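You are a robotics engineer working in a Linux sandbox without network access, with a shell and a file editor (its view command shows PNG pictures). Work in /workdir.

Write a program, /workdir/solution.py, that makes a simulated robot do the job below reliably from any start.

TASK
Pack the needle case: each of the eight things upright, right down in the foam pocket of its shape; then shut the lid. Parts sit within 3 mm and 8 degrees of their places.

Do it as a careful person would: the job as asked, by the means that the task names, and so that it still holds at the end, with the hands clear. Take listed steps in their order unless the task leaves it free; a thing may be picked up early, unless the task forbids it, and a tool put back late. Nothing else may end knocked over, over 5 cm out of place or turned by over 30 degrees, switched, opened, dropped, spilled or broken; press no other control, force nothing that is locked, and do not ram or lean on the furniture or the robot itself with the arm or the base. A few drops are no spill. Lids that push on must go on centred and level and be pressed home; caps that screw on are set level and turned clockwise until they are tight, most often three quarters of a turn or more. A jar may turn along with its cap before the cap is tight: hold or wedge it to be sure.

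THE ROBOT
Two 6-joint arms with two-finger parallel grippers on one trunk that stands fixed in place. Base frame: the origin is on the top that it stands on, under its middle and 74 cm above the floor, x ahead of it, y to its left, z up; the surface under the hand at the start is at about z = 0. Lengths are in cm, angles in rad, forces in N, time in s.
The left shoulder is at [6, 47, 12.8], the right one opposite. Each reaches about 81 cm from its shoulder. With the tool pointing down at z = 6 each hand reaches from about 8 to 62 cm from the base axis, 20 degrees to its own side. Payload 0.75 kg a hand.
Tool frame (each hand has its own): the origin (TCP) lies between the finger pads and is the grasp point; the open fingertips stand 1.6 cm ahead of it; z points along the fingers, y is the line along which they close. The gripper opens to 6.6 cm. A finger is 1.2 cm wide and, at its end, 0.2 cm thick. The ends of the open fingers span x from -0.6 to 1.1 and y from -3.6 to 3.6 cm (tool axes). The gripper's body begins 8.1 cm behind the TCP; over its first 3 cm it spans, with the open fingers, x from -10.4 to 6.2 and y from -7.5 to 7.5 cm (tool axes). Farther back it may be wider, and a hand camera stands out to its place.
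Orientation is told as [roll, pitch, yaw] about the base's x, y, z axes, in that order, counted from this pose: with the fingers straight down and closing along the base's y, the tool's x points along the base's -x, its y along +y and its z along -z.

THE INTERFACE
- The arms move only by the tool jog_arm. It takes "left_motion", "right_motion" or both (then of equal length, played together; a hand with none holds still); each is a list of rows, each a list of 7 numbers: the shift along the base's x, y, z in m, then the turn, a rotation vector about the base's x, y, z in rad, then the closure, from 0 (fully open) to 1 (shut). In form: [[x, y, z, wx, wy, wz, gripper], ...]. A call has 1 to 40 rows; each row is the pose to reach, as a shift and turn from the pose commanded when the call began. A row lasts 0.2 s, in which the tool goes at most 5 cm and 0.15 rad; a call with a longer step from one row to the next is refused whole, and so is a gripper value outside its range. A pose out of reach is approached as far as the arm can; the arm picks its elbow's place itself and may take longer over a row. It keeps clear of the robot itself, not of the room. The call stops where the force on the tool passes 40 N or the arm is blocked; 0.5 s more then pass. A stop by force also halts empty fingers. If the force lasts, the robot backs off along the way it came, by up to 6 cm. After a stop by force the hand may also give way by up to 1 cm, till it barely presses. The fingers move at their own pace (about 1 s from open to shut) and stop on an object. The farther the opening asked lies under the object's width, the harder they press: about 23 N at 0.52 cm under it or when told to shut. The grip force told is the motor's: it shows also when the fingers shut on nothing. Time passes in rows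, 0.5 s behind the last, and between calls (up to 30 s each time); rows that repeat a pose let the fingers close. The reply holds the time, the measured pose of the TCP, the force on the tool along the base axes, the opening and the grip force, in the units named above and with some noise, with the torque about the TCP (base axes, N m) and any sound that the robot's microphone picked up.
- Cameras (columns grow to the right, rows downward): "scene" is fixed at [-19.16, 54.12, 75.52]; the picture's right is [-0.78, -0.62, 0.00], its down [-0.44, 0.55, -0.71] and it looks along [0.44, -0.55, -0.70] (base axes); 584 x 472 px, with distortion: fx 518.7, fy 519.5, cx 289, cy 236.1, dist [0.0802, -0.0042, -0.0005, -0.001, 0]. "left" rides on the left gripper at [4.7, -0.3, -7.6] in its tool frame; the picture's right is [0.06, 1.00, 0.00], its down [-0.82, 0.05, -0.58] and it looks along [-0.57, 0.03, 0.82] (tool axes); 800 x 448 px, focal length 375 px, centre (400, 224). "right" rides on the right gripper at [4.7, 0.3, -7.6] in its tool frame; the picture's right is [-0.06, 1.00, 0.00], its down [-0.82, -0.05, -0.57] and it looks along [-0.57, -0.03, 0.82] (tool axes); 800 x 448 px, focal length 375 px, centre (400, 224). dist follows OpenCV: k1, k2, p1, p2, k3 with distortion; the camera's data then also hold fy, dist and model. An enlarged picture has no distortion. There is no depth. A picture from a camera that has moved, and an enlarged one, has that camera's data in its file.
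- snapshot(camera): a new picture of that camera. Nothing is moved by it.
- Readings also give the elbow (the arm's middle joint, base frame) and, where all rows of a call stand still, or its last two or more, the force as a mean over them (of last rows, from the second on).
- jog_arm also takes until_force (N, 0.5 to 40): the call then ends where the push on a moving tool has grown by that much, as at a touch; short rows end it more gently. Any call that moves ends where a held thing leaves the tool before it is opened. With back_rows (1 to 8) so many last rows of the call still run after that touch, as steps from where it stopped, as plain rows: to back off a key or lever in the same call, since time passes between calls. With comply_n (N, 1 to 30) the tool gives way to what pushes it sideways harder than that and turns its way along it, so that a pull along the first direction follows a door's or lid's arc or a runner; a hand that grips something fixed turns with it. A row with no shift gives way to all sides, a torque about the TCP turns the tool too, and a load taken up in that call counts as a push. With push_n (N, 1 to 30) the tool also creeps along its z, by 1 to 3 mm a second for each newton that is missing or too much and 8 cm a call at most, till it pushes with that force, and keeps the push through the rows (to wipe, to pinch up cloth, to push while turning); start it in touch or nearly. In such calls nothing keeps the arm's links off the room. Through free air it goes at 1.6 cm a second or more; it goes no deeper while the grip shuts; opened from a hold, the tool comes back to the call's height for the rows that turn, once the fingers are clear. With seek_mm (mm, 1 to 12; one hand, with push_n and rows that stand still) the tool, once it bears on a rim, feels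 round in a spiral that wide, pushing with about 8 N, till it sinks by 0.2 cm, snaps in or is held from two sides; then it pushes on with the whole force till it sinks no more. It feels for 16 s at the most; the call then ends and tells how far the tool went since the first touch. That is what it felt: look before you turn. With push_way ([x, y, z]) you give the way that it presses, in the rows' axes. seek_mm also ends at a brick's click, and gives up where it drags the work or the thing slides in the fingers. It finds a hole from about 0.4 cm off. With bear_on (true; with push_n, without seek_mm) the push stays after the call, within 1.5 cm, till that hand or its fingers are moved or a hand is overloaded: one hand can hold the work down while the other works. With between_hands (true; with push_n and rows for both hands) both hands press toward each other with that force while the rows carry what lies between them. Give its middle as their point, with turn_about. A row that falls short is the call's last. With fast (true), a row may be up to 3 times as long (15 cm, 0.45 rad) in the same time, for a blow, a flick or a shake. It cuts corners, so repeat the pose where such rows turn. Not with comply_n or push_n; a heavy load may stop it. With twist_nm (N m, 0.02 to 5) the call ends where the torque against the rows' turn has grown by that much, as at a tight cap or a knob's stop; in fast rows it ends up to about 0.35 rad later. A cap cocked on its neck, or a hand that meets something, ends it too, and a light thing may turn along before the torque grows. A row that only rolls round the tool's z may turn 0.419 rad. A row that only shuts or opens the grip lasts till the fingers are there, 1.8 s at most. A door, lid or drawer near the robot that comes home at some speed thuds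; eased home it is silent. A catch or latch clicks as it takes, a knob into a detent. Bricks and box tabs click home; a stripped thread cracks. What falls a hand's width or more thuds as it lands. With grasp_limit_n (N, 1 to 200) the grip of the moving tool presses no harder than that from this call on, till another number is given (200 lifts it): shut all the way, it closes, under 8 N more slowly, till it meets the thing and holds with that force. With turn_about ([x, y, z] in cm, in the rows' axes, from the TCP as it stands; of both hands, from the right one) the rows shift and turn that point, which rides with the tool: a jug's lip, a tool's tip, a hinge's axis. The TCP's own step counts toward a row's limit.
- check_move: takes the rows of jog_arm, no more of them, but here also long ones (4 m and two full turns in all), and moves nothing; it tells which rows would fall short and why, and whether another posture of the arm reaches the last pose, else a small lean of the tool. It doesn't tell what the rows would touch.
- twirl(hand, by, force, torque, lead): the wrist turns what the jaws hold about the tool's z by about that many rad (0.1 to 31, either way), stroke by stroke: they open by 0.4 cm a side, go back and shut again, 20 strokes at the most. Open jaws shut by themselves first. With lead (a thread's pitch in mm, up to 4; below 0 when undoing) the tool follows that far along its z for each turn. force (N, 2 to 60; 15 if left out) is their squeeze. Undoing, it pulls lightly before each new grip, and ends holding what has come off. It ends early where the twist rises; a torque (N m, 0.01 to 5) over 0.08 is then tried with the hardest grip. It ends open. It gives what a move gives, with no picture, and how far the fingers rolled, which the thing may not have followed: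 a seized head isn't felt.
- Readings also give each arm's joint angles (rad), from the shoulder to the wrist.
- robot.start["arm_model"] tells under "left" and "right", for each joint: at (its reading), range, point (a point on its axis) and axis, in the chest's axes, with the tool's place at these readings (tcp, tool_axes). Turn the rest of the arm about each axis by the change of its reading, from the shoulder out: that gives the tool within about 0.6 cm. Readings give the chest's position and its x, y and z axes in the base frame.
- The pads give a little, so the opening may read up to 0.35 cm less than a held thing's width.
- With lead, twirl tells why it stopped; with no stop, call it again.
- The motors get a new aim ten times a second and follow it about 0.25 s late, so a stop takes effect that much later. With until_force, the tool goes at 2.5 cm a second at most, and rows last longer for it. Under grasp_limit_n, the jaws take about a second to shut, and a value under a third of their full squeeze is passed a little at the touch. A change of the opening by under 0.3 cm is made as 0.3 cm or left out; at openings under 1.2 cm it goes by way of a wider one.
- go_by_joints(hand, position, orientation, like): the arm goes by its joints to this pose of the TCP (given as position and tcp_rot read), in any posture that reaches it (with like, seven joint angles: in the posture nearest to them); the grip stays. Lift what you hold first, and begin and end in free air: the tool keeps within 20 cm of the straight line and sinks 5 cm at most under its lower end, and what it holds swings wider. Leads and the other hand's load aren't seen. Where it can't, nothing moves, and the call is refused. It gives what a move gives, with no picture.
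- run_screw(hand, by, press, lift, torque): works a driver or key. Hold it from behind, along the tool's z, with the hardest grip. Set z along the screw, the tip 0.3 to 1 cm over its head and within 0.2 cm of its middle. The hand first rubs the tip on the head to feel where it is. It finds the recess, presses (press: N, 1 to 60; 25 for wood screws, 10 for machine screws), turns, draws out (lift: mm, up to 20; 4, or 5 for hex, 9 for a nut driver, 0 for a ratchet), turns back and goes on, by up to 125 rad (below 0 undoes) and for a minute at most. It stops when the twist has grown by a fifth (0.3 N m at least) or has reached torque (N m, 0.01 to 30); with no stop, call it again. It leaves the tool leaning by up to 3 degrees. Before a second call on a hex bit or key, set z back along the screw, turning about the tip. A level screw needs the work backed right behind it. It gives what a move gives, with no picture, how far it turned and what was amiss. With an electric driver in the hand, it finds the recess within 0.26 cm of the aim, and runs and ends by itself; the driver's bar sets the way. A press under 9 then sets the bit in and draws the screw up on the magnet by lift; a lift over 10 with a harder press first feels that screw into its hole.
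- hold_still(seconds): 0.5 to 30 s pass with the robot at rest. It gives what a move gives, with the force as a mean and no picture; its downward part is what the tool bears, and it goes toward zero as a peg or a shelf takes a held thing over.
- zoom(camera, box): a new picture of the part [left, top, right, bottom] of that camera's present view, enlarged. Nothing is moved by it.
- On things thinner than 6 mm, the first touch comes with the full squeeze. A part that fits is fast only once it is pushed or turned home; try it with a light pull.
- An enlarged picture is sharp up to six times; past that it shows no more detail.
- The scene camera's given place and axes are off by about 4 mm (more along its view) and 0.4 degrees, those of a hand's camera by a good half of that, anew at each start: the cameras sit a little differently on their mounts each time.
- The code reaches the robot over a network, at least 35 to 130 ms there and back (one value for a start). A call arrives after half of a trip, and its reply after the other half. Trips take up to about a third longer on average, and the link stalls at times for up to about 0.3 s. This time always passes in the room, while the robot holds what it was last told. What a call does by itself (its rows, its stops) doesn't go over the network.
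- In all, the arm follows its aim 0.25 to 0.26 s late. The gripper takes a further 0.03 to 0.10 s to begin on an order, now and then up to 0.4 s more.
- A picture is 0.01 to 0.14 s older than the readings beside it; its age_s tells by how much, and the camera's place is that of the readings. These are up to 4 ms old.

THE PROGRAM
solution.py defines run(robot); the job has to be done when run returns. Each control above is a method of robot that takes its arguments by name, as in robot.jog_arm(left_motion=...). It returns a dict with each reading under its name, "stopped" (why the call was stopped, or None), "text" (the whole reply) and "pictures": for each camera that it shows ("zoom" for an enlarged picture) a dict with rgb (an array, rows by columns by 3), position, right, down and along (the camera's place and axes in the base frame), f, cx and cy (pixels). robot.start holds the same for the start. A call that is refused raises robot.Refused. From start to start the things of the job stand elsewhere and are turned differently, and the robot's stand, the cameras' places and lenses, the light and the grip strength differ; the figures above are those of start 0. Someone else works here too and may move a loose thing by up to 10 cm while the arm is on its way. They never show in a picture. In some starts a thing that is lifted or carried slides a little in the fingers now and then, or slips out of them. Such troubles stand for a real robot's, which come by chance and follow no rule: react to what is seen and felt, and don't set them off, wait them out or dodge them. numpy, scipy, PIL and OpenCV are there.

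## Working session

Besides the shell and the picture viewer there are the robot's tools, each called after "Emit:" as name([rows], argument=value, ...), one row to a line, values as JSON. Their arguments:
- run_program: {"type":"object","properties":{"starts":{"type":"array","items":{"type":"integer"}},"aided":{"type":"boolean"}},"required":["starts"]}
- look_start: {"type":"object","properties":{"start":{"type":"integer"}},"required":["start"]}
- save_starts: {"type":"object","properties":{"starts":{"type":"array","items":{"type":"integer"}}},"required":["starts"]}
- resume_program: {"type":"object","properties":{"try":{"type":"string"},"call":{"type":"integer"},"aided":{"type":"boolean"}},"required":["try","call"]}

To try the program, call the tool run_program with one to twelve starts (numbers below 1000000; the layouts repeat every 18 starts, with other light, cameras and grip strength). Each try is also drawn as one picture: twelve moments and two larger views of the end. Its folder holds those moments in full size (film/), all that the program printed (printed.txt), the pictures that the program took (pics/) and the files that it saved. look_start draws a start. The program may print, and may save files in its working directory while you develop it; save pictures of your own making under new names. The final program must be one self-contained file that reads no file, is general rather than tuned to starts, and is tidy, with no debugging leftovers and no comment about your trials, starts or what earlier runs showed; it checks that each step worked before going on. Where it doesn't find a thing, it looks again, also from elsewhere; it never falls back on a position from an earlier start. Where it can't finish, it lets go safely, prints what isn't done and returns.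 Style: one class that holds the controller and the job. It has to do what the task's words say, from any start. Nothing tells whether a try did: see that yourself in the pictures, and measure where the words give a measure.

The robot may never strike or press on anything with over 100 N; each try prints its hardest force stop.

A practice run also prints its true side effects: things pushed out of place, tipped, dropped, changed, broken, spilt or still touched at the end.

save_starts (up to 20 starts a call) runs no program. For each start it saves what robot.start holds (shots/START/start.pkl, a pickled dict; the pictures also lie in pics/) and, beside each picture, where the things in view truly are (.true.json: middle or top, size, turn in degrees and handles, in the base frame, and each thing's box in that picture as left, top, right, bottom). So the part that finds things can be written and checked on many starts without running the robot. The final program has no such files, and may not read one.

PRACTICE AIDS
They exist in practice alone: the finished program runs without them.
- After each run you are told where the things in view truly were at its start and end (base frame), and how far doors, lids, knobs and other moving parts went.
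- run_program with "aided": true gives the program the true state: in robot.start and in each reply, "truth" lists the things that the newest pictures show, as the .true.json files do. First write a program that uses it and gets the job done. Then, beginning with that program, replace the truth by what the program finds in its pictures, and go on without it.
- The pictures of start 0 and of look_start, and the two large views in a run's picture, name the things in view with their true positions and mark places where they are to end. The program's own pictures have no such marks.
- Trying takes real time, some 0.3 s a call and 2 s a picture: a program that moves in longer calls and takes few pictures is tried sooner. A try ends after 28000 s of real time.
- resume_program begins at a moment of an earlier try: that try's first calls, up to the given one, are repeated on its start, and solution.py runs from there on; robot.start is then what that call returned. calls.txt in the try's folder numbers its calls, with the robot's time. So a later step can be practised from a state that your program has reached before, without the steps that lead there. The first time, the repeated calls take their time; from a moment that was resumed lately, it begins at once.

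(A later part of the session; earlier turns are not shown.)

```bash
cd /workdir && cat src/90_run.py src/20_motion.py
```

```text
    # ------------------------------------------------------------------------------------------ the job

    def survey(self):
        """Finds the walls, the case and the things, and calibrates both arms."""
        self.find_walls([self.view_of('scene', self.robot.start['pictures']['scene'])])
        for arm in ARMS:
            self.rise(arm)
        for arm in ARMS:
            self.park(arm)
        self.locate_case(self.look('scene'), anew=True)
        for arm in ARMS:
            self.calibrate(arm, 6)
            self.park(arm)
        view = self.look('scene')
        self.locate_case(view)
        self.observe(view)
        self.find_walls([view] + [self.look(arm) for arm in ARMS])
        self.surveyed = True
        self.search()

    def advance(self):
        """Does the next step of the job."""
        for arm in ARMS:
            self.free_hand(arm)
        if not self.surveyed:
            return self.survey()
        for arm in ARMS if self.case_doubted else ():
            self.calibrate(arm, 2)
        if all(pocket.filled for pocket in self.pockets):
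            return self.shut_lid()
        if self.lost_near is not None or not self.loose:
            self.search(self.lost_near)
            self.lost_near = None
        doubtful = [thing for thing in self.loose if not thing.sure]
        if doubtful:
            return self.examine(doubtful[0])
        move = self.next_move()
        try:
            self.take(move.arm, move.thing, move.grip)
            if same_place(move.thing, self.seated(move.pocket)):
                self.dodge(move.pocket, move.thing.pose)
            self.watch_case(self.look('scene'))
            if move.direct:
                self.insert(move.arm, move.pocket)
            else:
                self.set_down(move.arm, move.goal)
        except self.Trouble:
            move.pocket.failures += 1
            self.upset.add(move.thing.kind.name)
            self.lost_near = self.tool(move.arm)[:3, 3]
            raise

    def attempt(self, step, *arguments):
        """Does a step, and counts a setback if it fails."""
        try:
            step(*arguments)
        except (self.Trouble, self.robot.Refused, ValueError, IndexError) as trouble:
            self.setbacks += 1
            print(f'Setback: {trouble}.')

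    def work(self):
        """Works until the lid is shut or there have been too many setbacks, and then clears the hands."""
        for _ in range(80):
            if self.shut or self.setbacks > 25:
                break
            self.attempt(self.advance)
        for arm in ARMS:
            self.attempt(self.free_hand, arm)
            if self.holding(arm):
                self.attempt(self.lay_down, arm)
            self.attempt(self.park, arm)
        undone = [f'the {pocket.kind.name} is not packed' for pocket in self.pockets if not pocket.filled]
        undone += [] if self.shut else ['the lid is not shut']
        print(f"Not done: {'; '.join(undone)}." if undone else 'The case is packed and shut.')


def run(robot):
    Packer(robot).work()


class Packer:
    """The controller and the job."""

    class Trouble(Exception):
        """A step that can't be done as planned."""

    def __init__(self, robot):
        self.robot = robot
        self.reading = robot.start
        self.random = np.random.default_rng(0)
        self.bias, self.doubt = np.zeros(len(SPREAD)), np.diag(SPREAD ** 2)
        self.case_known, self.lid_angle, self.walls = False, LID_OPEN, []
        self.pockets = [Record(kind=kind, seat=seat, filled=False, failures=0, aside=np.zeros(3))
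                        for kind, seat in POCKETS]
        self.loose, self.upset, self.lost_near, self.setbacks, self.leeway = [], set(), None, 0, 0.0
        self.surveyed = self.case_doubted = self.shut = False
        self.whites = {name: [self.white_of(picture['rgb'])] for name, picture in robot.start['pictures'].items()}
        self.hands = {}
        for arm in ARMS:
            self.hands[arm] = Record(
                aim=self.read_joints(arm) + SAG, sag=SAG.copy(), play=PLAY.copy(), gap=OPEN, held=None, slack=2.0,
                mount=inverse(tool_pose(arm, self.read_joints(arm))) @ self.camera_of(robot.start['pictures'][arm]))

    # ------------------------------------------------------------------------------------------ moving

    def read_joints(self, arm):
        """The joint angles as read, refined by the finer reading of the tool's position."""
        joints = np.delete(self.reading[arm + '_joint angles'], 2) * JOINT_SIGNS[arm]
        places = tool_pose(arm, joints + 1e-4 * np.eye(7, 6, -1))[:, :3, 3]
        slopes = (places[1:] - places[0]) / 1e-4
        miss = self.reading[arm + '_position'] - places[0]
        return joints + slopes @ np.linalg.solve(slopes.T @ slopes + 400 * np.eye(3), miss)

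    def joints(self, arm):
        """The true joint angles, as far as they are calibrated."""
        return self.read_joints(arm) + self.bias[OFFSETS[arm]]

    def tool(self, arm):
        return tool_pose(arm, self.joints(arm))

    def command(self, arm, aims, may_stop=False):
        """Sends joint aims, one to a row; near the arm's foot they are checked first. A move that ends early
        is trouble, unless it may stop."""
        hand = self.hands[arm]
        for first in range(0, len(aims), 40):
            part = aims[first:first + 40]
            poses = tool_pose(arm, part)
            steps = change(tool_pose(arm, hand.aim), poses) * [0.01, 0.01, 0.01, 1, 1, 1]
            motion = {arm + '_motion': np.c_[steps, np.full(len(part), 1 - hand.gap / OPEN)].tolist()}
            try:
                if (not may_stop and distances(poses[:, :3, 3], FEET).min() < 10
                        and "robot's body" in self.robot.check_move(**motion)['text']):
                    raise self.Trouble(f'the {arm} arm would meet its own foot')
                self.reading = self.robot.jog_arm(**motion)
            except self.robot.Refused as refusal:
                raise self.Trouble(f'a move of the {arm} arm was refused: {refusal}') from refusal
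            hand.aim, stop = part[-1], self.reading['stopped']
            if stop or 'out of reach' in self.reading['text']:
                hand.aim = self.read_joints(arm) + hand.sag
                if not stop and length(change(tool_pose(arm, hand.aim), poses[-1]) * [1, 1, 1, 12, 12, 12]) > 2.5:
                    stop = 'out of reach'
            if stop and not may_stop:
                self.setbacks += 3 * ('blocked' in stop or 'force' in stop)
                raise self.Trouble(f"the {arm} arm did not finish its move ({stop.split(';')[0]})")

    def drive(self, arm, path, free=True, may_stop=False):
        """Leads the arm along a path of true joint angles.

        The aims run ahead of the path by what gravity and friction take from each joint. Moves through
        free air teach how much that is.
        """
        hand, before = self.hands[arm], self.read_joints(arm)
        path = path - self.bias[OFFSETS[arm]]
        ways, way = [], np.zeros(6)
        for step in np.diff(np.vstack([before, path]), axis=0):
            way = np.where(np.abs(step) > 2e-4, np.sign(step), way)
            ways.append(way)
        aims = path + hand.sag + hand.play * np.array(ways)
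        self.command(arm, np.vstack([aims, aims[-1]]), may_stop)
        if free:
            after = self.read_joints(arm)
            lag = hand.aim - after
            sliding = (after - before) * way > 0.0015
            hand.sag = np.where(sliding, lag - hand.play * way, np.clip(hand.sag, lag - hand.play, lag + hand.play))

    @staticmethod
    def span(arm, start, end):
        """The length of a move in joint space, with turns counted at the hand's outer parts."""
        poses = tool_pose(arm, np.linspace(start, end, 7))
        steps = change(poses[:-1], poses[1:])
        return np.maximum(length(steps[:, :3]), 22 * length(steps[:, 3:])).max() * 6

    def swing(self, arm, goal):
        """Moves straight through joint space, starting and ending gently."""
        start = self.joints(arm)
        share = np.linspace(0, 1, 3 + int(self.span(arm, start, goal) / 1.6))[1:, None]
        self.drive(arm, start + (goal - start) * share ** 2 * (3 - 2 * share))

    def glide(self, arm, pose, pace=0.7, free=True):
        """Moves the tool in a straight line, by `pace` in each row."""
        start = self.tool(arm)
        step = change(start, pose)
        count = 1 + int(max(length(step[:3]), 12 * length(step[3:])) / pace)
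        path = solve_joints(arm, moved(start, np.linspace(0, 1, count + 1)[1:, None] * step))
        if not np.abs(np.diff(np.vstack([self.joints(arm), path]), axis=0)).max() < 0.5:
            raise self.Trouble(f'the {arm} arm has no straight way to its goal')
        self.drive(arm, path, free)

    def settle(self, arm, pose, tolerance, tries=6):
        """Glides to a pose and corrects until the fingertips are there. Gives the shift that is left."""
        for _ in range(tries):
            miss = change(self.tool(arm) @ PINCH, pose @ PINCH)
            if length(miss[:3] * [1, 1, 0.5]) < tolerance and length(miss[3:]) < tolerance / 4:
                break
            self.glide(arm, pose)
        return change(self.tool(arm) @ PINCH, pose @ PINCH)[:3]

    def set_gap(self, arm, gap):
        """Opens or shuts the fingers, and gives the opening that they come to."""
        hand = self.hands[arm]
        gap = float(np.clip(gap, 0, OPEN))
        if gap != hand.gap:
            hand.gap = gap
            self.command(arm, np.tile(hand.aim, (3, 1)), may_stop=True)
        return self.reading[arm + '_finger_gap']

    # ------------------------------------------------------------------------------------------ finding ways

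    def case_pose(self, bias=None):
        x, y, yaw = np.moveaxis((self.bias if bias is None else bias)[..., CASE], -1, 0)
        return shift(x, y) @ turn(Z, yaw)

    def lid_pose(self, angle):
        """The lid's frame: on the hinge, with -y toward its front and z out of its top."""
        return self.case_pose() @ HINGE @ turn(X, -angle)

    def lid_boxes(self, angle):
        """The lid and its catch."""
        lid = self.lid_pose(angle)
        return [box(lid @ shift(0, CASE_Y - LID_LENGTH, LID_DEPTH / 2), (CASE_X, CASE_Y, LID_DEPTH / 2)),
                box(lid @ shift(0, -LID_LENGTH - 0.7, 1.5), (3.0, 0.75, 0.5))]

    def case_boxes(self):
        """The case and its handle."""
        return [box(self.case_pose() @ shift(z=FOAM_Z / 2), (CASE_X, CASE_Y, FOAM_Z / 2)),
                box(self.case_pose() @ shift(0, -9.4, 2.3), (5.5, 1.4, 0.8))]

    def seated(self, pocket):
        """The thing that belongs in a pocket, in its place."""
        return Record(kind=pocket.kind, pose=self.case_pose() @ pocket.seat)

    def thing_boxes(self, but=None):
        things = self.loose + [self.seated(pocket) for pocket in self.pockets if pocket.filled]
        return [thing_box(thing) for thing in things if thing is not but]

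    def room_boxes(self):
        """The table, the walls, the mast, and the feet of the arms."""
        return [box(shift(z=-50), (500, 500, 50))] + self.walls + MAST + FEET

    def obstacles(self, but=None):
        """All boxes to keep clear of; until the case is found, also all the room that it could take up."""
        if not self.case_known:
            return self.room_boxes() + [box(shift(40, 0), (45, 28, 21.5)), box(shift(), (500, 500, 7))]
        return self.room_boxes() + self.case_boxes() + self.lid_boxes(self.lid_angle) + self.thing_boxes(but)

    def clearances(self, arm, joints, gap, boxes, held=None):
        """How far each ball of the arm, and each corner of a held thing, stays from the boxes."""
        centres, radii = arm_balls(arm, joints, gap)
        clear = distances(centres, boxes) - radii - self.hands[arm].slack
        if held is None:
            return clear
        corners = grid([-1, 0, 1], [-1, 1], [0, 2]) * held.kind.half
        return np.concatenate([clear, distances(carry(tool_pose(arm, joints) @ held.pose, corners), boxes)], -1)

    def strain(self, arm, poses, gaps, boxes, leeway=0.0):
        """A price for each tool pose that grows near obstacles and joint limits, and is infinite past them."""
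        joints = solve_joints(arm, poses)
        price = np.full(joints.shape[:-1], np.inf)
        good = reserve(joints) > -leeway / 5
        clear = self.clearances(arm, joints[good], gaps[good], boxes)
        tight = np.exp(-np.maximum(clear, 0) / 0.8).sum(-1) * 0.5 + 2 * np.exp(-reserve(joints[good]) / 0.1)
        price[good] = np.where(clear.min(-1) > -leeway, tight, np.inf)
        return price

    def route(self, arm, goal):
        """Joint angles to pass through on a clear way to the goal, with a held thing low and upright."""
        held, start, boxes = self.hands[arm].held, self.joints(arm), self.obstacles()
        gap = self.reading[arm + '_finger_gap']
        least = np.minimum(1.2, self.clearances(arm, np.array([start, goal]), gap, boxes, held).min(0) - 0.25)

        def price(first, second):
            span = self.span(arm, first, second)
            joints = np.linspace(first, second, 4 + int(span / 1.2))
            clear = self.clearances(arm, joints, gap, boxes, held)
            if (clear < least).any():
                return np.inf
            extra = 6 * np.exp(-clear.min(1) / 1.2)
            if held is not None:
                extra += np.maximum((tool_pose(arm, joints) @ held.pose)[:, Z, 3] - 9, 0) / 5
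            return 4 + span * (1 + extra.mean())

        for scatter in (1.0, 1.5, 2.0, 0.6) * 10:
            stops = self.scattered(arm, start, goal, scatter)
            stops = stops[self.clearances(arm, stops, gap, boxes, held).min(1) > 1.5][:int(30 + 20 * scatter)]
            nodes = np.vstack([start, goal, stops])
            places = tool_pose(arm, nodes)[:, :3, 3]
            guesses = 4 + np.maximum(length(places[:, None] - places), 18 * np.abs(nodes[:, None] - nodes).max(-1))
            way = cheapest_way(guesses, lambda i, j: price(nodes[i], nodes[j]))
            if way:
                return nodes[way[1:]]
        raise self.Trouble(f'the {arm} arm finds no clear way')

    def scattered(self, arm, start, goal, scatter):
        """Postures at random above and around the straight way between two others."""
        count = 500
        share = np.clip(self.random.uniform(-0.4, 1.4, (count, 1)), 0, 1)
        steps = self.random.normal(size=(count, 6)) * self.random.uniform(0, scatter, (count, 1))
        steps[:, Z] = np.abs(steps[:, Z])
        poses = tool_pose(arm, start + share * (goal - start)) @ shift(z=self.random.uniform(-12, 0, count))
        joints = solve_joints(arm, moved(poses, steps * [9, 9, 9, 0.1, 0.1, 0.3]))
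        return joints[reserve(joints) > 0]

    def travel(self, arm, pose):
        """Takes the tool to a pose, with the other arm out of the way."""
        self.park('left' if arm == 'right' else 'right')
        for joints in self.route(arm, solve_joints(arm, pose)):
            self.swing(arm, joints)

    def retreat(self, arm, pose):
        """Moves the tool straight toward a pose, as far as there is room."""
        start = self.tool(arm)
        poses = moved(start, np.linspace(0, 1, 8)[:, None] * change(start, pose))
        joints = solve_joints(arm, poses)
        clear = self.clearances(arm, joints, self.reading[arm + '_finger_gap'], self.obstacles()).min(1)
        good = np.cumprod((reserve(joints) > -0.05) & (clear > min(clear[0], 0.5) - 0.3)).sum()
        if good > 1:
            self.glide(arm, poses[good - 1], 0.5)

    def park(self, arm):
        """Takes the hand up to its own side of the table."""
        home = solve_joints(arm, shift(28, SIDE[arm] * 42, 24) @ DOWN)
        if np.abs(self.joints(arm) - home).max() > 0.15:
            for joints in self.route(arm, home):
                self.swing(arm, joints)

    def rise(self, arm):
        """Lifts the hand by the shoulder alone until it is above the open lid."""
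        joints = self.joints(arm)
        while tool_pose(arm, joints)[Z, 3] < 28:
            joints = joints - [0, 0.02, 0, 0, 0, 0]
        self.swing(arm, joints)
```

```bash
cd /workdir && cat src/30_seeing.py
```

```text
    # ------------------------------------------------------------------------------------------ looking

    @staticmethod
    def white_of(rgb):
        """A camera's colour cast and lack of light, from the bright parts of a picture of the grey table."""
        colours = cv2.blur(rgb, (5, 5)).reshape(-1, 3) + 1.0
        bright = colours[colours.sum(1) >= np.percentile(colours.sum(1), 70)]
        return np.median(bright / np.maximum(bright.mean(1, keepdims=True), 120), 0)

    @staticmethod
    def camera_of(picture):
        axes = np.c_[picture['right'], picture['down'], picture['along']]
        return nudge(np.r_[picture['position'], Rotation.from_matrix(axes).as_rotvec()])

    def camera_pose(self, view, bias):
        """Where the camera of a view was, for these values of the unknowns."""
        pose = view.given @ nudge(bias[..., MOUNTS[view.camera]]) @ nudge(bias[..., VIEW])
        if view.camera == 'scene':
            return pose
        return tool_pose(view.camera, view.joints + bias[..., OFFSETS[view.camera]]) @ pose

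    def look(self, camera):
        """Takes a picture."""
        picture = self.robot.snapshot(camera=camera)['pictures'][camera]
        self.whites[camera].append(self.white_of(picture['rgb']))
        return self.view_of(camera, picture)

    def look_closer(self, view, thing, margin=0.7):
        """Takes an enlarged picture of a thing; it is also exposed for that part alone."""
        pixels = pixels_of(view, carry(thing.pose @ shift(z=thing.kind.half[Z]), CORNERS * (thing.kind.half + margin)))
        size = np.array(view.free.shape[::-1])
        half = np.clip(np.ptp(np.clip(pixels, 0, size), axis=0) / 2, 0.16 * size, size / 2)
        centre = np.clip((np.clip(pixels.min(0), 0, size) + np.clip(pixels.max(0), 0, size)) / 2, half, size - half)
        part = np.r_[centre - half, centre + half].round().astype(int).tolist()
        return self.view_of(view.camera, self.robot.zoom(camera=view.camera, box=part)['pictures']['zoom'])

    def view_of(self, camera, picture):
        """A picture without cast or distortion, with its camera's pose and the part that the fingers cover."""
        white = np.median(self.whites[camera], 0).astype(np.float32)
        image, focal = picture['rgb'] / white, picture['f']
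        centre = np.array([picture['cx'], picture['cy']]) - 0.5
        if 'dist' in picture:
            lens, ideal = (np.array([[focal, 0, centre[0]], [0, fy, centre[1]], [0, 0, 1]])
                           for fy in (picture['fy'], focal))
            image = cv2.undistort(image, lens, np.array(picture['dist']), None, ideal)
        image = cv2.GaussianBlur(image, (0, 0), 0.7)
        smooth = cv2.GaussianBlur(image, (0, 0), 0.7)
        glare = (smooth * white > 244) & (smooth.min(2) < 0.8 * smooth.max(2))[..., None]
        view = Record(camera=camera, image=image, smooth=smooth, glare=glare, masks={}, focal=focal, centre=centre,
                      given=self.camera_of(picture), free=np.ones(image.shape[:2], np.uint8))
        if camera != 'scene':
            view.joints, view.gap = self.read_joints(camera), self.reading[camera + '_finger_gap']
            view.given = inverse(tool_pose(camera, view.joints)) @ view.given
            view.mount = view.given @ nudge(self.bias[MOUNTS[camera]])
            for shape in FINGER_SHAPES:
                for side in SIDE.values():
                    points = (shape + [0, view.gap / 2, 0]) * [1, side, 1]
                    paint(view.free, project(view, carry(inverse(view.mount), points)), 0)
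            view.free = cv2.erode(view.free, np.ones((int(focal / 25),) * 2))
        view.pose = self.camera_pose(view, self.bias)
        return view

    @staticmethod
    def shows(view, points, boxes):
        """Whether points lie in the picture, covered neither by a box nor by a finger."""
        local = carry(inverse(view.pose), points)
        pixels = project(view, local)
        inside = ((pixels > 3) & (pixels < np.array(view.free.shape[::-1]) - 4)).all(-1)
        column, row = np.moveaxis(np.where(inside[..., None], pixels, 0).astype(int), -1, 0)
        free = view.free[row, column] > 0
        if view.camera != 'scene':
            free |= np.abs(carry(view.mount, local)[..., Y]) < view.gap / 2 + 0.3
        return inside & free & ~hidden(view.pose[..., None, :3, 3], points, boxes)

    def covers(self, view, case=True):
        """The boxes of the large things that can hide others in a view."""
        boxes = list(MAST)
        if self.case_known:
            boxes += self.lid_boxes(self.lid_angle) + (self.case_boxes()[:1] if case else [])
        for arm in ARMS if view.camera == 'scene' else ():
            centres, radii = arm_balls(arm, self.joints(arm), OPEN)
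            boxes += [box(shift(*centre), (0, 0, 0), 0.6 * radius) for centre, radius in zip(centres, radii)]
        return boxes

    def viewpoints(self, arm, targets, near, far, boxes=()):
        """Clear tool poses that aim the arm's camera at the targets, and which of them it sees from each."""
        view, count = self.view_of(arm, self.robot.start['pictures'][arm]), 1500
        view.mount, view.gap = self.hands[arm].mount, 0.0
        azimuth, roll = self.random.uniform(0, 2 * np.pi, (2, count))
        poses = turn(Z, azimuth) @ turn(Y, self.random.uniform(0, 0.8, count)) @ turn(Z, roll) @ DOWN
        ways = (poses @ view.mount)[:, :3, :3] @ [0, -0.2, 1]
        aims = (targets[self.random.integers(len(targets), size=count)] + 3 * targets.mean(0)) / 4
        poses[:, :3, 3] = aims - ways * self.random.uniform(near, far, (count, 1)) - (poses @ view.mount)[:, :3, 3]
        poses = poses[(reserve(solve_joints(arm, poses)) > 0.05) & (ways[:, Z] < -0.65)]
        poses = poses[self.clearances(arm, solve_joints(arm, poses), OPEN, self.obstacles()).min(-1) > 2][:200]
        view.pose = poses @ view.mount
        return poses, self.shows(view, targets, self.covers(view) + list(boxes))

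    def visit(self, arm, poses, merits):
        """Takes a picture from the best of the tool poses that there is a way to."""
        for index in np.argsort(-merits)[:4]:
            try:
                self.travel(arm, poses[index])
                self.set_gap(arm, OPEN)
                return self.look(arm)
            except self.Trouble:
                continue
        raise self.Trouble(f'the {arm} camera can reach no place to look from')

    # ------------------------------------------------------------------------------------------ the room and the case

    def find_walls(self, views):
        """Puts walls where the views show the bright table to end, ahead of the robot and to its right.
        Where they show no end, the wall is taken to be near."""
        self.walls = []
        for axis, sign, reaches, along in ((X, 1, np.arange(54, 86, 0.5), np.arange(-50, 50.0)),
                                           (Y, -1, np.arange(48, 78, 0.5), np.arange(18, 60.0))):
            points = grid(sign * reaches, along, [0])[:, [axis, 1 - axis, Z]]
            drops, counts = np.zeros((2, len(reaches)))
            for view in views:
                lines = sample(np.log(view.image.mean(2) + 8), pixels_of(view, points).reshape(len(reaches), -1, 2))
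                seen = self.shows(view, points, self.covers(view) + self.thing_boxes()).reshape(lines.shape)
                for step in (1, 2, 3):
                    near, far = slice(None, -2 * step), slice(2 * step, None)
                    both = seen[near] & seen[far]
                    drops[step:-step] += (np.clip(lines[near] - lines[far], -0.6, 0.6) * both).sum(1)
                    counts[step:-step] += both.sum(1)
            drops /= np.maximum(counts, 50)
            edge = reaches[drops.argmax() if drops.max() > 0.15 else 14]
            self.walls.append(box(shift(*np.eye(3)[axis] * sign * (edge - 0.7 + 500)), (500, 500, 500)))

    def search_case(self, view):
        """The pose at which the pattern of the pockets shows best in a view, or None."""
        cell, reach = 0.4, 40
        xs, ys, steps = np.arange(-5, 82, cell), np.arange(-40, 40, cell), cell * np.arange(-reach, reach + 1)
        colours = ['yellow'] + [pocket.kind.colour for pocket in self.pockets if pocket.filled]
        coloured = sample(np.max([colour_mask(view, colour) for colour in colours], 0),
                          pixels_of(view, grid(xs, ys, [3.7])).reshape(len(xs), len(ys), 2))
        points = grid(steps, steps, [0])
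        pattern = -0.6 * (np.abs(points[:, :2]) < [CASE_X, CASE_Y]).all(1)
        for pocket in self.pockets:
            pattern[pocket_margin(pocket.kind, carry(inverse(pocket.seat), points)) > 0] = 1
        pattern = pattern.reshape(len(steps), -1).astype(np.float32)
        best = (0.12 * np.sum(pattern > 0), None)
        for yaw in circle(120):
            turned = cv2.warpAffine(pattern, cv2.getRotationMatrix2D((reach, reach), np.degrees(yaw), 1), pattern.shape)
            _, score, _, (j, i) = cv2.minMaxLoc(cv2.matchTemplate(coloured, turned, cv2.TM_CCORR))
            if score > best[0]:
                best = (score, shift(xs[i + reach], ys[j + reach]) @ turn(Z, yaw))
        return best[1]

    def fit_case(self, view, guess=None):
        """Fits the case's edges in a view, from where it is expected or from a guess. If they fit, this
        improves the calibration and the case's pose."""
        channels = np.dstack([view.image.mean(2), view.image[..., :2].min(2) - view.image[..., 2]])
        channels = channels / (cv2.blur(channels[..., 0], (31, 31))[..., None] + 20)
        boxes = self.covers(view, case=False) + self.thing_boxes()
        held = view.camera != 'scene' and self.hands[view.camera].held
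        if held:
            boxes.append(thing_box(Record(kind=held.kind, pose=view.pose @ inverse(view.mount) @ held.pose)))

        def match(_, pose, radius):
            eye = carry(inverse(pose), view.pose[:3, 3])[0]
            points, normals, yellow = case_edges(eye, [pocket for pocket in self.pockets if not pocket.filled])
            keep = self.shows(view, carry(pose, points), []) & ~hidden(
                carry(self.case_pose(), eye), carry(self.case_pose(), points), boxes)
            points, normals, yellow = points[keep], normals[keep], yellow[keep]
            if not len(points):
                return pins(points, points[:, :2])
            pixels, ahead, inner = (pixels_of(view, carry(pose, points + 0.01 * way))
                                    for way in (0, np.cross([0, 0, 1], normals), normals))
            across = (ahead - pixels)[:, ::-1] * [1, -1] / length(ahead - pixels)[:, None]
            across *= np.sign(((inner - pixels) * across).sum(1))[:, None]
            lines, offsets = profiles(channels, pixels, across, radius)
            lines = np.where(yellow[:, None], lines[..., 1], lines[..., 0])
            found, strength = peaks(lines[:, 2:] - lines[:, :-2], np.exp(-(offsets[1:-1] / radius) ** 2), offsets[1:-1])
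            good = strength > 0.025
            return points[good], (pixels + found[:, None] * across)[good], across[good], len(points)

        def place(step):
            return view.pose @ inverse(self.camera_pose(view, self.bias + step)) @ self.case_pose(self.bias + step)

        stages = [(radius, match) for radius in (12, 8, 5, 3, 3)]
        if guess is not None:
            marks = grid([-9, 0, 9], [-4, 4], [3.7])
            stages.insert(0, (20, lambda *_: pins(marks, pixels_of(view, carry(guess, marks)))))
        step, doubt, fitting, sought = converge([view], place, self.doubt, stages)
        view.misses_case = sought > 100 and fitting < 0.35 * sought
        if fitting < max(50, 0.55 * sought):
            return False
        self.bias, self.doubt = self.bias + step, doubt
        view.pose = self.camera_pose(view, self.bias)
        self.forget(VIEW, VIEW_SPREAD)
        self.bias[VIEW] = 0
        return True

    def forget(self, part, spread):
        """Treats some unknowns as known no better than to this spread."""
        self.doubt[part, :] = self.doubt[:, part] = 0
        self.doubt[part, part] = np.diag(spread ** 2)

    def put_case(self, pose):
        """Takes the case to be roughly at a pose."""
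        self.bias, self.doubt = self.bias.copy(), self.doubt.copy()
        self.bias[CASE] = pose[X, 3], pose[Y, 3], np.arctan2(pose[Y, X], pose[X, X])
        self.forget(CASE, SPREAD[CASE])

    def locate_case(self, view, anew=False):
        """Searches a view for the case and fits it there; anew, it may be anywhere."""
        guess = self.search_case(view)
        if guess is None:
            return False
        before = self.bias, self.doubt
        if anew:
            self.put_case(guess)
        if self.fit_case(view, guess):
            self.case_known = True
            return True
        self.bias, self.doubt = before
        return False

    def watch_case(self, view):
        """Fits the case in a view, and breaks off the present step if the case is not where it was.
        The scene camera often sees little of it, so it has to find the case elsewhere to say so."""
        if self.fit_case(view) or not view.misses_case or self.case_doubted:
            return
        before = self.bias, self.doubt
        found = self.locate_case(view if view.camera == 'scene' else self.look('scene'), anew=True)
        step = change(self.case_pose(before[0]), self.case_pose())
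        if not found or length(step * [1, 1, 1, 0, 0, 15]) < 2.5:
            self.bias, self.doubt = before
            if view.camera == 'scene':
                return
            self.locate_case(view, anew=True)
        self.case_doubted = True
        raise self.Trouble('the case is not where it was')

    def calibrate(self, arm, count):
        """Looks at the case in postures that differ as much as they can, until so many views have fitted."""
        hand, postures = self.hands[arm], []
        for _ in range(count + 6):
            if self.case_known:
                targets = carry(self.case_pose(), grid(np.linspace(-13, 13, 7), np.linspace(-8, 8, 5), [RIM_Z + 0.1]))
                poses, seen = self.viewpoints(arm, targets, 20, 36)
            else:
                poses, seen = self.viewpoints(arm, grid(np.arange(14, 62, 4), np.arange(-20, 21, 4), [FOAM_Z]), 30, 50)
            joints = solve_joints(arm, poses)
            novelty = np.min([length((joints - old) * [2, 2, 2, 1.5, 1.5, 0.6]) for old in postures]
                             + [np.full(len(poses), 2.0)], 0)
            view = self.visit(arm, poses, seen.mean(1) ** 2 * novelty)
            postures.append(view.joints)
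            if (self.locate_case(view, anew=not self.case_known or self.case_doubted)
                    or (not hand.slack and self.fit_case(view))):
                hand.slack, self.case_doubted = max(0.0, hand.slack - 1), False
                count -= 1
                if not count:
                    return
        raise self.Trouble(f'the {arm} camera does not find the case')
```

```bash
cd /workdir && cat src/40_things.py src/50_plan.py
```

```text
    # ------------------------------------------------------------------------------------------ the things

    def silhouette(self, view, kind, pose):
        """The slabs of a thing from far to near: their points, their pixels and their colour.
        What lies below the foam's top is raised to it."""
        height = carry(inverse(pose), view.pose[:3, 3])[0, Z]
        floor = self.support(pose[:3, 3])
        slabs = []
        for points, colour in sorted(kind.slabs, key=lambda slab: -np.abs(slab[0][:, Z] - height).min()):
            placed = carry(pose, points)
            if placed[:, Z].max() > floor:
                placed[:, Z] = np.maximum(placed[:, Z], floor - 0.2)
                slabs.append((points, pixels_of(view, placed), colour))
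        return slabs

    def support(self, points):
        """The height of the surface under points."""
        local = carry(inverse(self.case_pose()), points).reshape(np.shape(points))
        return FOAM_Z * (self.case_known & (np.abs(local[..., :2]) < [CASE_X, CASE_Y]).all(-1))

    def telling(self, view, kind, but=None):
        """One where a thing's colour in a view can come neither from a packed thing nor from a pocket's floor.
        The yellow floors look like brass, and like any warm colour where they are overexposed."""
        usable, floors = np.ones(view.free.shape, np.float32), np.zeros(view.free.shape, np.uint8)
        for pocket in [pocket for pocket in self.pockets if self.case_known and pocket is not but]:
            seat = self.seated(pocket).pose
            if pocket.filled:
                for _, pixels, _ in self.silhouette(view, pocket.kind, seat):
                    paint(usable, pixels, 0)
            else:
                floor, outward = pocket_edge(pocket.kind)
                paint(floors, pixels_of(view, carry(seat, floor + 0.3 * outward)), 1)
        usable[(floors > 0) & (view.glare[..., 0] | (kind is WEIGHT))] = 0
        return cv2.erode(usable, np.ones((5, 5)))

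    def rate(self, view, kind, poses, reach, usable):
        """How well a thing covers its colours in a view at each pose, if it may shift across the view by
        `reach`. Gives the scores up to one, the shifts in pixels and the shares that can be seen."""
        shapes = [self.silhouette(view, kind, pose) for pose in poses]
        depth = carry(inverse(view.pose) @ poses[0], [0, 0, kind.half[Z]])[0, Z]
        cell, border = max(0.16 * view.focal / max(depth, 5), 0.7), int(reach / 0.16)
        outlines = [pixels for shape in shapes for _, pixels, _ in shape] or [view.centre]
        everything = np.clip(np.vstack(outlines), -150, 950)
        low = everything.min(0) - 6 * cell
        columns, rows = ((everything.max(0) - low) / cell + 7).astype(int)
        pixels = low + cell * grid(np.arange(-border, rows + border), np.arange(-border, columns + border))[:, ::-1]
        ahead = view.pose[:3, 3] + rays(view, pixels) * max(depth - length(kind.half), 1)
        pixels = pixels.reshape(rows + 2 * border, -1, 2)
        usable = sample(usable, pixels) * self.shows(view, ahead, self.covers(view)).reshape(pixels.shape[:2])
        colours = sorted({colour for _, colour in kind.slabs if colour})
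        shown = np.dstack([sample(colour_mask(view, colour), pixels) * usable for colour in colours])
        results = []
        for shape in shapes:
            drawn = np.zeros((rows, columns, len(colours)), np.float32)
            for _, outline, colour in shape:
                paint(drawn, (outline - low) / cell, [int(colour == other) for other in colours])
            whole = drawn.max(2)
            hit, seen, around = (cv2.matchTemplate(image, pattern, cv2.TM_CCORR) for image, pattern in (
                (shown, drawn), (usable, whole), (shown.max(2), cv2.dilate(whole, np.ones((11, 11))))))
            _, score, _, place = cv2.minMaxLoc(2 * hit / (0.9 * seen + around + 0.1 * whole.sum() + 1))
            results.append((score, cell * (np.array(place) - border), seen[place[::-1]] / (whole.sum() + 1)))
        return [np.array(column) for column in zip(*results)]

    def match_thing(self, view, kind, usable, pose, radius):
        """Finds a thing's outline and the borders of its colour near where they would lie at a pose."""
        slabs, boxes = self.silhouette(view, kind, pose), self.covers(view)
        labels = np.zeros(view.free.shape, np.float32)
        for number, (_, pixels, _) in enumerate(slabs, 1):
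            paint(labels, pixels, number)
        coloured = np.array([False] + [colour == kind.colour for _, _, colour in slabs])
        parts = [(np.zeros((0, 3)), np.zeros((0, 2)), np.zeros((0, 2)), np.zeros(0, bool))]
        for number, (points, pixels, _) in enumerate(slabs, 1):
            hull = cv2.convexHull(pixels.astype(np.float32), returnPoints=False).ravel()
            sides = pixels[np.roll(hull, -1)] - pixels[hull]
            ends = np.cumsum(length(sides))
            spots = np.linspace(0, ends[-1], int(np.clip(ends[-1] / 4, 12, 120)), endpoint=False)
            side = np.searchsorted(ends, spots, 'right')
            share = 1 - ((ends[side] - spots) / length(sides[side]))[:, None]
            points = points[hull[side]] * (1 - share) + points[np.roll(hull, -1)[side]] * share
            at = pixels_of(view, carry(pose, points))
            normals = sides[side][:, ::-1] * [1, -1] / length(sides[side])[:, None]
            inner, outer = np.round(sample(labels, np.round([at - 2 * normals, at + 2.5 * normals]))).astype(int)
            keep = (inner == number) & (outer < number) & self.shows(view, carry(pose, points), boxes)
            border = coloured[inner] != coloured[outer]
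            keep &= border | (outer == 0)
            parts.append((points[keep], at[keep], normals[keep] * (1 if coloured[number] else -1), border[keep]))
        points, pixels, normals, border = (np.concatenate(part) for part in zip(*parts))
        if not len(points):
            return pins(points, pixels)
        lines, offsets = profiles(view.image, pixels, normals, radius)
        inside, _ = profiles(colour_mask(view, kind.colour), pixels - 2.5 * normals, normals, radius)
        outside, _ = profiles(colour_mask(view, kind.colour) * usable, pixels + 3 * normals, normals, radius)
        preference = np.where(border[:, None], 0.15 + inside, 0.3) * (1.05 - outside) * np.exp(-(offsets / radius) ** 2)
        found, strength = peaks(length(lines[:, 4:] - lines[:, :-4]), preference[:, 2:-2], offsets[2:-2])
        good = strength > 2
        return points[good], (pixels + found[:, None] * normals)[good], normals[good], len(points)

    def fit_thing(self, views, kind, guesses, frame, spread, reach, pocket=None, tries=2, edges=0.15):
        """The best fit of a thing in some views, from guesses that are each a pose and a handicap. It may
        differ from them by the spread, which is given as shifts and turns in a frame. Its merit is its
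        colour score, and the share of its edges that fit, weighed by `edges`."""
        usable = {id(view): self.telling(view, kind, pocket) for view in views}
        poses, handicaps = (np.array(column) for column in zip(*guesses))
        ratings = {id(view): self.rate(view, kind, poses, reach, usable[id(view)]) for view in views}
        corners = (CORNERS + [0, 0, 1]) * kind.half
        scale = np.mean([view.focal / length(view.pose[:3, 3] - frame[:3, 3]) for view in views])
        fits = []
        for index in np.argsort(handicaps - np.mean([rating[0] for rating in ratings.values()], 0))[:tries]:
            def place(step):
                return frame @ nudge(step) @ inverse(frame) @ poses[index]

            def roughly(view, *_):
                return pins(corners, pixels_of(view, carry(poses[index], corners)) + ratings[id(view)][1][index])

            def finely(view, pose, radius):
                return self.match_thing(view, kind, usable[id(view)], pose, radius)

            stages = [(20, roughly)] + [(max(3.0, size * scale), finely) for size in (0.3, 0.18, 0.1, 0.06)]
            step, _, fitting, sought = converge(views, place, np.diag(spread) ** 2, stages, max(1.2, 0.07 * scale))
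            score, _, seen = (np.mean(column) for column in zip(*(
                self.rate(view, kind, [place(step)], 0, usable[id(view)]) for view in views)))
            share = fitting / (sought + 1)
            fits.append(Record(kind=kind, pose=place(step), score=score * (fitting >= 8), seen=seen, fitting=fitting,
                               share=share, merit=score + edges * share - handicaps[index], sure=True))
        return max(fits, key=lambda fit: fit.merit)

    def sightings(self, view):
        """The loose things that a view shows, the clearest first. They are looked for under patches of
        their colour and where they were before."""
        found = []
        for kind in KINDS:
            if all(pocket.filled for pocket in self.pockets if pocket.kind is kind):
                continue
            spots = self.patches(view, kind)
            for known in [middle(thing) for thing in self.loose if thing.kind is kind]:
                if self.shows(view, known, self.covers(view))[0] and all(length(known - spot) > 1 for spot in spots):
                    spots.append(known)
            found += [self.fit_loose(view, kind, shift(*spot[:2], self.support(spot))) for spot in spots]
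        things = []
        for thing in sorted(found, key=lambda thing: -thing.merit):
            clear = thing.score > 0.78 and thing.seen > 0.75 if thing.surplus else thing.score > 0.66
            if clear and not any(same_place(thing, other) for other in things):
                things.append(thing)
        return things

    def patches(self, view, kind):
        """Where the middles of things would be that account for the patches of a kind's colour in a view."""
        blobs = colour_mask(view, kind.colour) * self.telling(view, kind) * view.free
        blobs = cv2.morphologyEx(blobs, cv2.MORPH_CLOSE, np.ones((5, 5)))
        _, _, stats, centres = cv2.connectedComponentsWithStats(blobs.astype(np.uint8))
        spots, upset = [], kind.name in self.upset
        for area, way in zip(stats[1:, cv2.CC_STAT_AREA], rays(view, centres[1:])):
            for level in (0.0, FOAM_Z)[:1 + upset]:
                height = (kind.half[Z] + kind.half.min()) / 2 if upset else kind.half[Z]
                depth = (level + height - view.pose[Z, 3]) / min(way[Z], -0.01)
                spot = view.pose[:3, 3] + depth * way
                if (area > 12 and 0.8 < area * (depth / view.focal) ** 2 < 60 and self.support(spot) == level
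                        and -10 < spot[X] < 75 and abs(spot[Y]) < 60):
                    spots.append(spot)
        return spots

    def fit_loose(self, view, kind, place):
        """The best fit of a thing near a place on the table or on the foam. It is sure if it lies as it
        was known to lie, and surplus if all of its kind are thought to be elsewhere."""
        known = next((thing for thing in self.loose
                      if thing.kind is kind and length((middle(thing) - place[:3, 3])[:2]) < 3.0), None)
        expected = np.eye(4) if known is None else known.pose
        if known and known.sure and place[Z, 3]:
            guesses, place = [known.pose], shift(*middle(known)[:2], FOAM_Z)
        else:
            guesses = [shift(*place[:2, 3] - middle(known)[:2]) @ known.pose] if known else []
            guesses += [place @ pose for pose in lying_poses(kind)]
        handicap = 0.04 + 0.7 * length(view.pose[:3, 3] - place[:3, 3]) / view.focal
        spread = [3, 3, 0.04, 0.004, 0.004, 0.2] if place[Z, 3] == 0 else [0.5, 0.5, 0.1, 0.03, 0.03, 0.1]
        fit = self.fit_thing([view], kind, [(pose, handicap * (not lies_alike(kind, pose, expected)))
                                            for pose in guesses], place, spread, 2.2)
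        fit.sure = lies_alike(kind, fit.pose, expected) and (known.sure if known else kind.name not in self.upset)
        fit.surplus = not known and self.missing(kind) <= 0
        fit.merit -= 0.12 * fit.surplus
        return fit

    def observe(self, view, wanted=None):
        """Updates the list of loose things from a view, and gives those that it shows. A glimpse doesn't
        replace a better sighting, except of the wanted thing."""
        things, kept = self.sightings(view), []
        for old in self.loose:
            again = [new for new in things if same_place(new, old)]
            if again and again[0].seen < min(0.6, old.seen) and old is not wanted:
                things = [new for new in things if new is not again[0]]
                kept.append(old)
            elif not again:
                (score,), _, (seen,) = self.rate(view, old.kind, [old.pose], 1.5, self.telling(view, old.kind))
                strayed = any(new.surplus and new.kind is old.kind and length(middle(new) - middle(old)) < 13
                              for new in things)
                if score > 0.4 or not (strayed or (seen > 0.7 and view.camera != 'scene')):
                    kept.append(old)
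        self.loose = []
        for thing in [new for new in things if not new.surplus] + kept + [new for new in things if new.surplus]:
            if self.missing(thing.kind) > 0:
                self.loose.append(thing)
        return [new for new in things if any(new is thing for thing in self.loose)]

    def look_at(self, thing, earlier=()):
        """Takes an enlarged picture of a thing at a slant, from another side than some earlier views."""
        targets, options = carry(thing.pose, (0.7 * CORNERS * [1, 1, 0.3] + [0, 0, 1.8]) * thing.kind.half), []
        for arm in ARMS:
            poses, seen = self.viewpoints(arm, targets, 15, 26, self.thing_boxes(thing))
            ways = (poses @ self.hands[arm].mount)[:, :3, 3] - middle(thing)
            ways /= length(ways)[:, None]
            others = [view.pose[:3, 3] - middle(thing) for view in earlier] + [np.array([0, 0, 1.0])]
            merits = seen.mean(1) ** 2 * np.min([length(ways - way / length(way)) for way in others], 0)
            merits *= 1 + 0.3 * any(view.camera == arm for view in earlier[-1:])
            options.append((merits.max(initial=0), arm, poses, merits))
        view = self.visit(*max(options, key=lambda option: option[0])[1:])
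        self.watch_case(view)
        return self.look_closer(view, thing, 2.0)

    def examine(self, thing):
        """Looks from three sides how a thing lies that may have fallen over: as supposed, on one of its
        sides, or leaning on something. It stays in doubt if it isn't where the views were aimed."""
        kind, views = thing.kind, []
        for _ in range(3):
            views.append(self.look_at(thing, views))
        self.loose, self.lost_near = [other for other in self.loose if other is not thing], middle(thing)
        centre, down = shift(*middle(thing)), shift(z=-kind.half[Z])
        place = shift(*centre[:2, 3], self.support(centre[:3, 3]))
        fits = [self.fit_thing(views, kind, [(place @ pose, 0) for pose in lying_poses(kind)], place,
                               [3, 3, 0.04, 0.004, 0.004, 0.2], 2.5, tries=8)]
        supposed = [thing.pose, fits[0].pose] + [
            shift(z=rise) @ self.seated(pocket).pose for pocket in self.pockets for rise in (0, 0.7)
            if pocket.kind is kind and not pocket.filled and same_place(self.seated(pocket), thing)]
        spins = np.pad(Rotation.random(400, self.random).as_rotvec(), ((0, 0), (3, 0)))
        for poses, handicap in ((supposed, 0.025), (centre @ nudge(spins) @ down, 0.04)):
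            for _ in range(2):
                fits.append(self.fit_thing(views, kind, [(pose, handicap) for pose in poses], centre,
                                           [3, 3, 3, 0.4, 0.4, 0.4], 2.5, tries=8))
                poses = [fits[-1].pose]
        fit = max(fits, key=lambda fit: fit.merit - 0.15 * self.sinking(fit))
        if fit.score < 0.66:
            raise self.Trouble(f'the {kind.name} is not where it was')
        over = fit.pose @ shift(z=kind.half[Z]) @ turn(Y, np.pi) @ down
        if kind is DRIVE and self.lettering(views, over) > self.lettering(views, fit.pose):
            fit.pose = over
        fit.sure = length(middle(fit) - middle(thing)) < 2.5
        self.loose.append(fit)

    def sinking(self, thing):
        """By how much more than can be measured a thing would reach into the table or the foam."""
        points = carry(thing.pose, np.vstack([points for points, _ in thing.kind.slabs]))
        depths = self.support(points) - points[:, Z]
        for pocket in self.pockets:
            local = carry(inverse(self.seated(pocket).pose), points)
            depths = np.minimum(depths, np.maximum(-pocket_margin(pocket.kind, local), -local[:, Z]))
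        return max(depths.max() - 0.25, 0)

    def lettering(self, views, pose):
        """How much contrast the views show on the upper halves of the drive's faces, which bear its label."""
        total = 0.0
        for view in views:
            eye = carry(inverse(pose), view.pose[:3, 3])[0]
            points = carry(pose, grid(np.linspace(-1.8, 1.8, 37), [np.sign(eye[Y]) * 0.8], np.linspace(2.7, 3.8, 8)))
            red = np.log(sample(view.image[..., 0], pixels_of(view, points).reshape(37, 8, 2)) + 10)
            seen = self.shows(view, points, self.covers(view)).reshape(red.shape)
            total += np.sum(np.abs(np.diff(red, axis=0)) * seen[1:]) * max(abs(eye[Y]) / length(eye) - 0.2, 0)
        return total

    def missing(self, kind):
        """How many things of a kind are not accounted for."""
        wanted = sum(pocket.kind is kind and not pocket.filled for pocket in self.pockets)
        return wanted - sum(thing.kind is kind for thing in self.loose)

    def search(self, around=None):
        """Looks over the table, first near a place if one is given, until no thing is missing.
        A thing that was dropped may also have fallen into its pocket."""
        spots = grid(np.arange(-2, 68, 3), np.arange(-51, 52, 3), [1.5])
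        spots[:, Z] += self.support(spots)
        spots = spots[distances(spots, self.room_boxes() + self.lid_boxes(self.lid_angle)) > 1]
        worth = np.full(len(spots), 1.0)
        if around is not None:
            worth += 300 * np.exp(-length(spots[:, :2] - around[:2]) ** 2 / 100)
        for attempt in range(16):
            if not any(self.missing(kind) for kind in KINDS):
                return
            if attempt == 3:
                for pocket in self.pockets:
                    if not pocket.filled and self.missing(pocket.kind) and pocket.kind.name in self.upset:
                        pocket.filled = self.inspect(pocket)
                continue
            if attempt % 5 == 2:
                for arm in ARMS:
                    self.park(arm)
                self.observe(self.look('scene'))
                continue
            options = []
            for arm in ARMS:
                for spot in spots[self.random.choice(len(spots), 4, p=worth / worth.sum())]:
                    near = length(spots - spot) < 22
                    poses, seen = self.viewpoints(arm, spots[near], 24, 42)
                    gains = seen @ worth[near] * (1 + (self.tool(arm)[Z, 3] < 22))
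                    options.append((gains.max(initial=0), arm, poses, gains))
            view = self.visit(*max(options, key=lambda option: option[0])[1:])
            self.watch_case(view)
            self.observe(view)
            worth[self.shows(view, spots, self.covers(view)) & (length(spots - view.pose[:3, 3]) < 55)] *= 0.03

    # ------------------------------------------------------------------------------------------ choosing grips

    def holds(self, arm, thing, grips, taking, but=None, leeway=0.0):
        """For each grip, the lowest price of taking or leaving a thing with it, the tool's pose and the gap.

        To take a thing from the table, the fingers may stand askew to it; it then turns as they close.
        """
        leeway += self.leeway
        may_turn = taking and thing.kind.turns != ROUND and not self.support(middle(thing))
        skews = np.array([0, -0.25, 0.25, -0.5, 0.5] if may_turn else [0])
        spun = moved(thing.pose @ shift(z=thing.kind.half[Z]), np.outer(skews, [0, 0, 0, 0, 0, 1]))
        stands = (spun @ shift(z=-thing.kind.half[Z]))[:, None] @ alike(thing.kind)
        poses = stands.reshape(-1, 1, 4, 4) @ np.array([grip.pose for grip in grips])
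        skews, widths = np.repeat(np.abs(skews), thing.kind.turns)[:, None], np.array([grip.width for grip in grips])
        gaps = np.minimum(widths + (TAKING_ROOM if taking else LEAVING_ROOM) + 4 * skews, OPEN)
        lean = np.arccos(np.clip(-poses[..., Z, Z], -1, 1))
        sight = poses[..., :2, :3] @ (self.hands[arm].mount - PINCH)[:3, 3] / 10
        end_on = np.exp(-(length(sight) / 0.3) ** 2)
        prices = 3 * lean ** 2 + 1.5 * end_on + 14 * skews + 0.3 * length(poses[..., :3, X] - self.tool(arm)[:3, X])
        prices[(lean > 1.2 + leeway) | (np.abs(poses[..., Z, Y]) > 0.35) | (widths + 5 * skews > 6)] = np.inf
        for stage in (poses, self.before(poses)):
            good = np.isfinite(prices)
            prices[good] += self.strain(arm, stage[good], gaps[good], self.obstacles(but), leeway)
        best = prices.argmin(0), np.arange(len(grips))
        return prices[best] + [grip.price / 2 for grip in grips], poses[best], gaps[best]

    def before(self, poses):
        """From where the hand comes to tool poses: over the case from above, elsewhere along its fingers."""
        over_case = self.support((poses @ PINCH)[..., :3, 3]) > 0
        return np.where(over_case[..., None, None], HOVER @ poses, poses @ BACK)

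    def plan(self, thing, pocket):
        """The best next move of a thing toward a pocket: into it, or to a place on the table from which it
        can be gripped better. Its price is infinite if there is none."""
        kind, seat = thing.kind, self.seated(pocket)
        takes = {arm: self.holds(arm, thing, kind.grips, True, thing)[0]
                 + pocket.failures * self.random.uniform(0, 1.5, len(kind.grips)) for arm in ARMS}
        gives = {arm: self.holds(arm, seat, kind.grips, False, thing)[0] for arm in ARMS}
        direct = {arm: takes[arm] + gives[arm] for arm in ARMS}
        arm = min(ARMS, key=lambda arm: direct[arm].min())
        best = Record(price=direct[arm].min(), arm=arm, thing=thing, pocket=pocket, goal=seat, direct=True,
                      grip=kind.grips[direct[arm].argmin()])
        ideal = 9 + sum(min(prices.min() for prices in ends.values()) for ends in (takes, gives))
        if best.price <= ideal:
            return best
        grip_poses = alike(kind)[:, None] @ np.array([grip.pose for grip in kind.grips])

        def link(ends, stop, taking):
            """The lowest price, with arm and grip, for a move between one of the ends and the stop."""
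            options = [(np.inf, None, None)]
            lean = np.arccos(np.clip(-(stop.pose @ grip_poses)[..., Z, Z], -1, 1)).min(0)
            for arm, prices in ends.items():
                rough = np.where(lean < 1.2, prices + 3 * lean ** 2, np.inf)
                chosen = [index for index in np.argsort(rough)[:40] if np.isfinite(rough[index])]
                if chosen:
                    totals = prices[chosen] + self.holds(arm, stop, [kind.grips[i] for i in chosen], taking, thing)[0]
                    options.append((totals.min(), arm, kind.grips[chosen[totals.argmin()]]))
            return min(options, key=lambda option: option[0])

        ways = resting(kind)
        steps_now = max(ways, key=lambda way: np.abs(way[0][Z, :2]) @ np.abs(thing.pose[Z, :2])
                        + way[0][Z, Z] * thing.pose[Z, Z])[1]
        ways = [way for way in ways if steps_now - 1 <= way[1] <= steps_now]
        for count, place in enumerate(self.free_places(thing, 200)):
            lying, steps = ways[count % len(ways)]
            stop = Record(kind=kind, pose=place @ lying)
            first, arm, grip = link(takes, stop, False)
            if first + 6 < best.price:
                handy = min(length(place[:2, 3] - [32, side * 27]) for side in SIDE.values())
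                onward = 30 * (steps + 1) + handy / 2 if steps_now else np.inf
                price = 6 + first + min(link(gives, stop, True)[0], onward)
                if price < best.price:
                    best = Record(price=price, arm=arm, thing=thing, pocket=pocket, goal=stop, direct=False, grip=grip)
            if best.price < ideal + 0.1 * count:
                break
        return best

    def free_places(self, thing, count):
        """Poses on the table, turned at random, where there is room for a thing."""
        spots = self.random.uniform([12, -42, 3], [54, 42, 3], (6 * count, 3))
        spots = spots[distances(spots, self.obstacles(thing)[1:]) > length(thing.kind.half) + 3][:count]
        return shift(spots[:, X], spots[:, Y]) @ turn(Z, self.random.uniform(0, 2 * np.pi, len(spots)))

    def is_open(self, pocket, thing):
        """Whether no loose thing but this one lies in or across a pocket."""
        edge = pocket_edge(pocket.kind)[0]
        mouth = carry(self.seated(pocket).pose, np.vstack([edge, edge / 2]) + [0, 0, FOAM_Z + 0.5 - pocket.seat[Z, 3]])
        return distances(mouth, [thing_box(other) for other in self.loose if other is not thing]).min() > 0

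    def next_move(self):
        """The move to make next. Things that lie about in the case come first, then the pockets that are
        hard to reach. Pockets that gave trouble more than once come later. If there is no move, the things
        are to be looked at again, and less room is asked for."""
        def rank(pocket, thing):
            place = self.seated(pocket).pose[:2, 3]
            reach = min(length(place - [SHOULDER_X, side * SHOULDER_Y]) for side in SIDE.values())
            if self.support(middle(thing)):
                return pocket.failures // 2 - 2, 0.0
            return pocket.failures // 2, -reach

        pairs = [(pocket, thing) for pocket in self.pockets for thing in self.loose
                 if thing.kind is pocket.kind and not pocket.filled and self.is_open(pocket, thing)]
        for turn_rank in sorted({rank(*pair) for pair in pairs}):
            move = min((self.plan(thing, pocket) for pocket, thing in pairs if rank(pocket, thing) == turn_rank),
                       key=lambda move: move.price)
            if np.isfinite(move.price):
                return move
        self.setbacks, self.leeway = self.setbacks + 2, min(self.leeway + 0.25, 0.5)
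        for thing in self.loose:
            thing.sure = False
        raise self.Trouble('no thing can be taken to its pocket')
```

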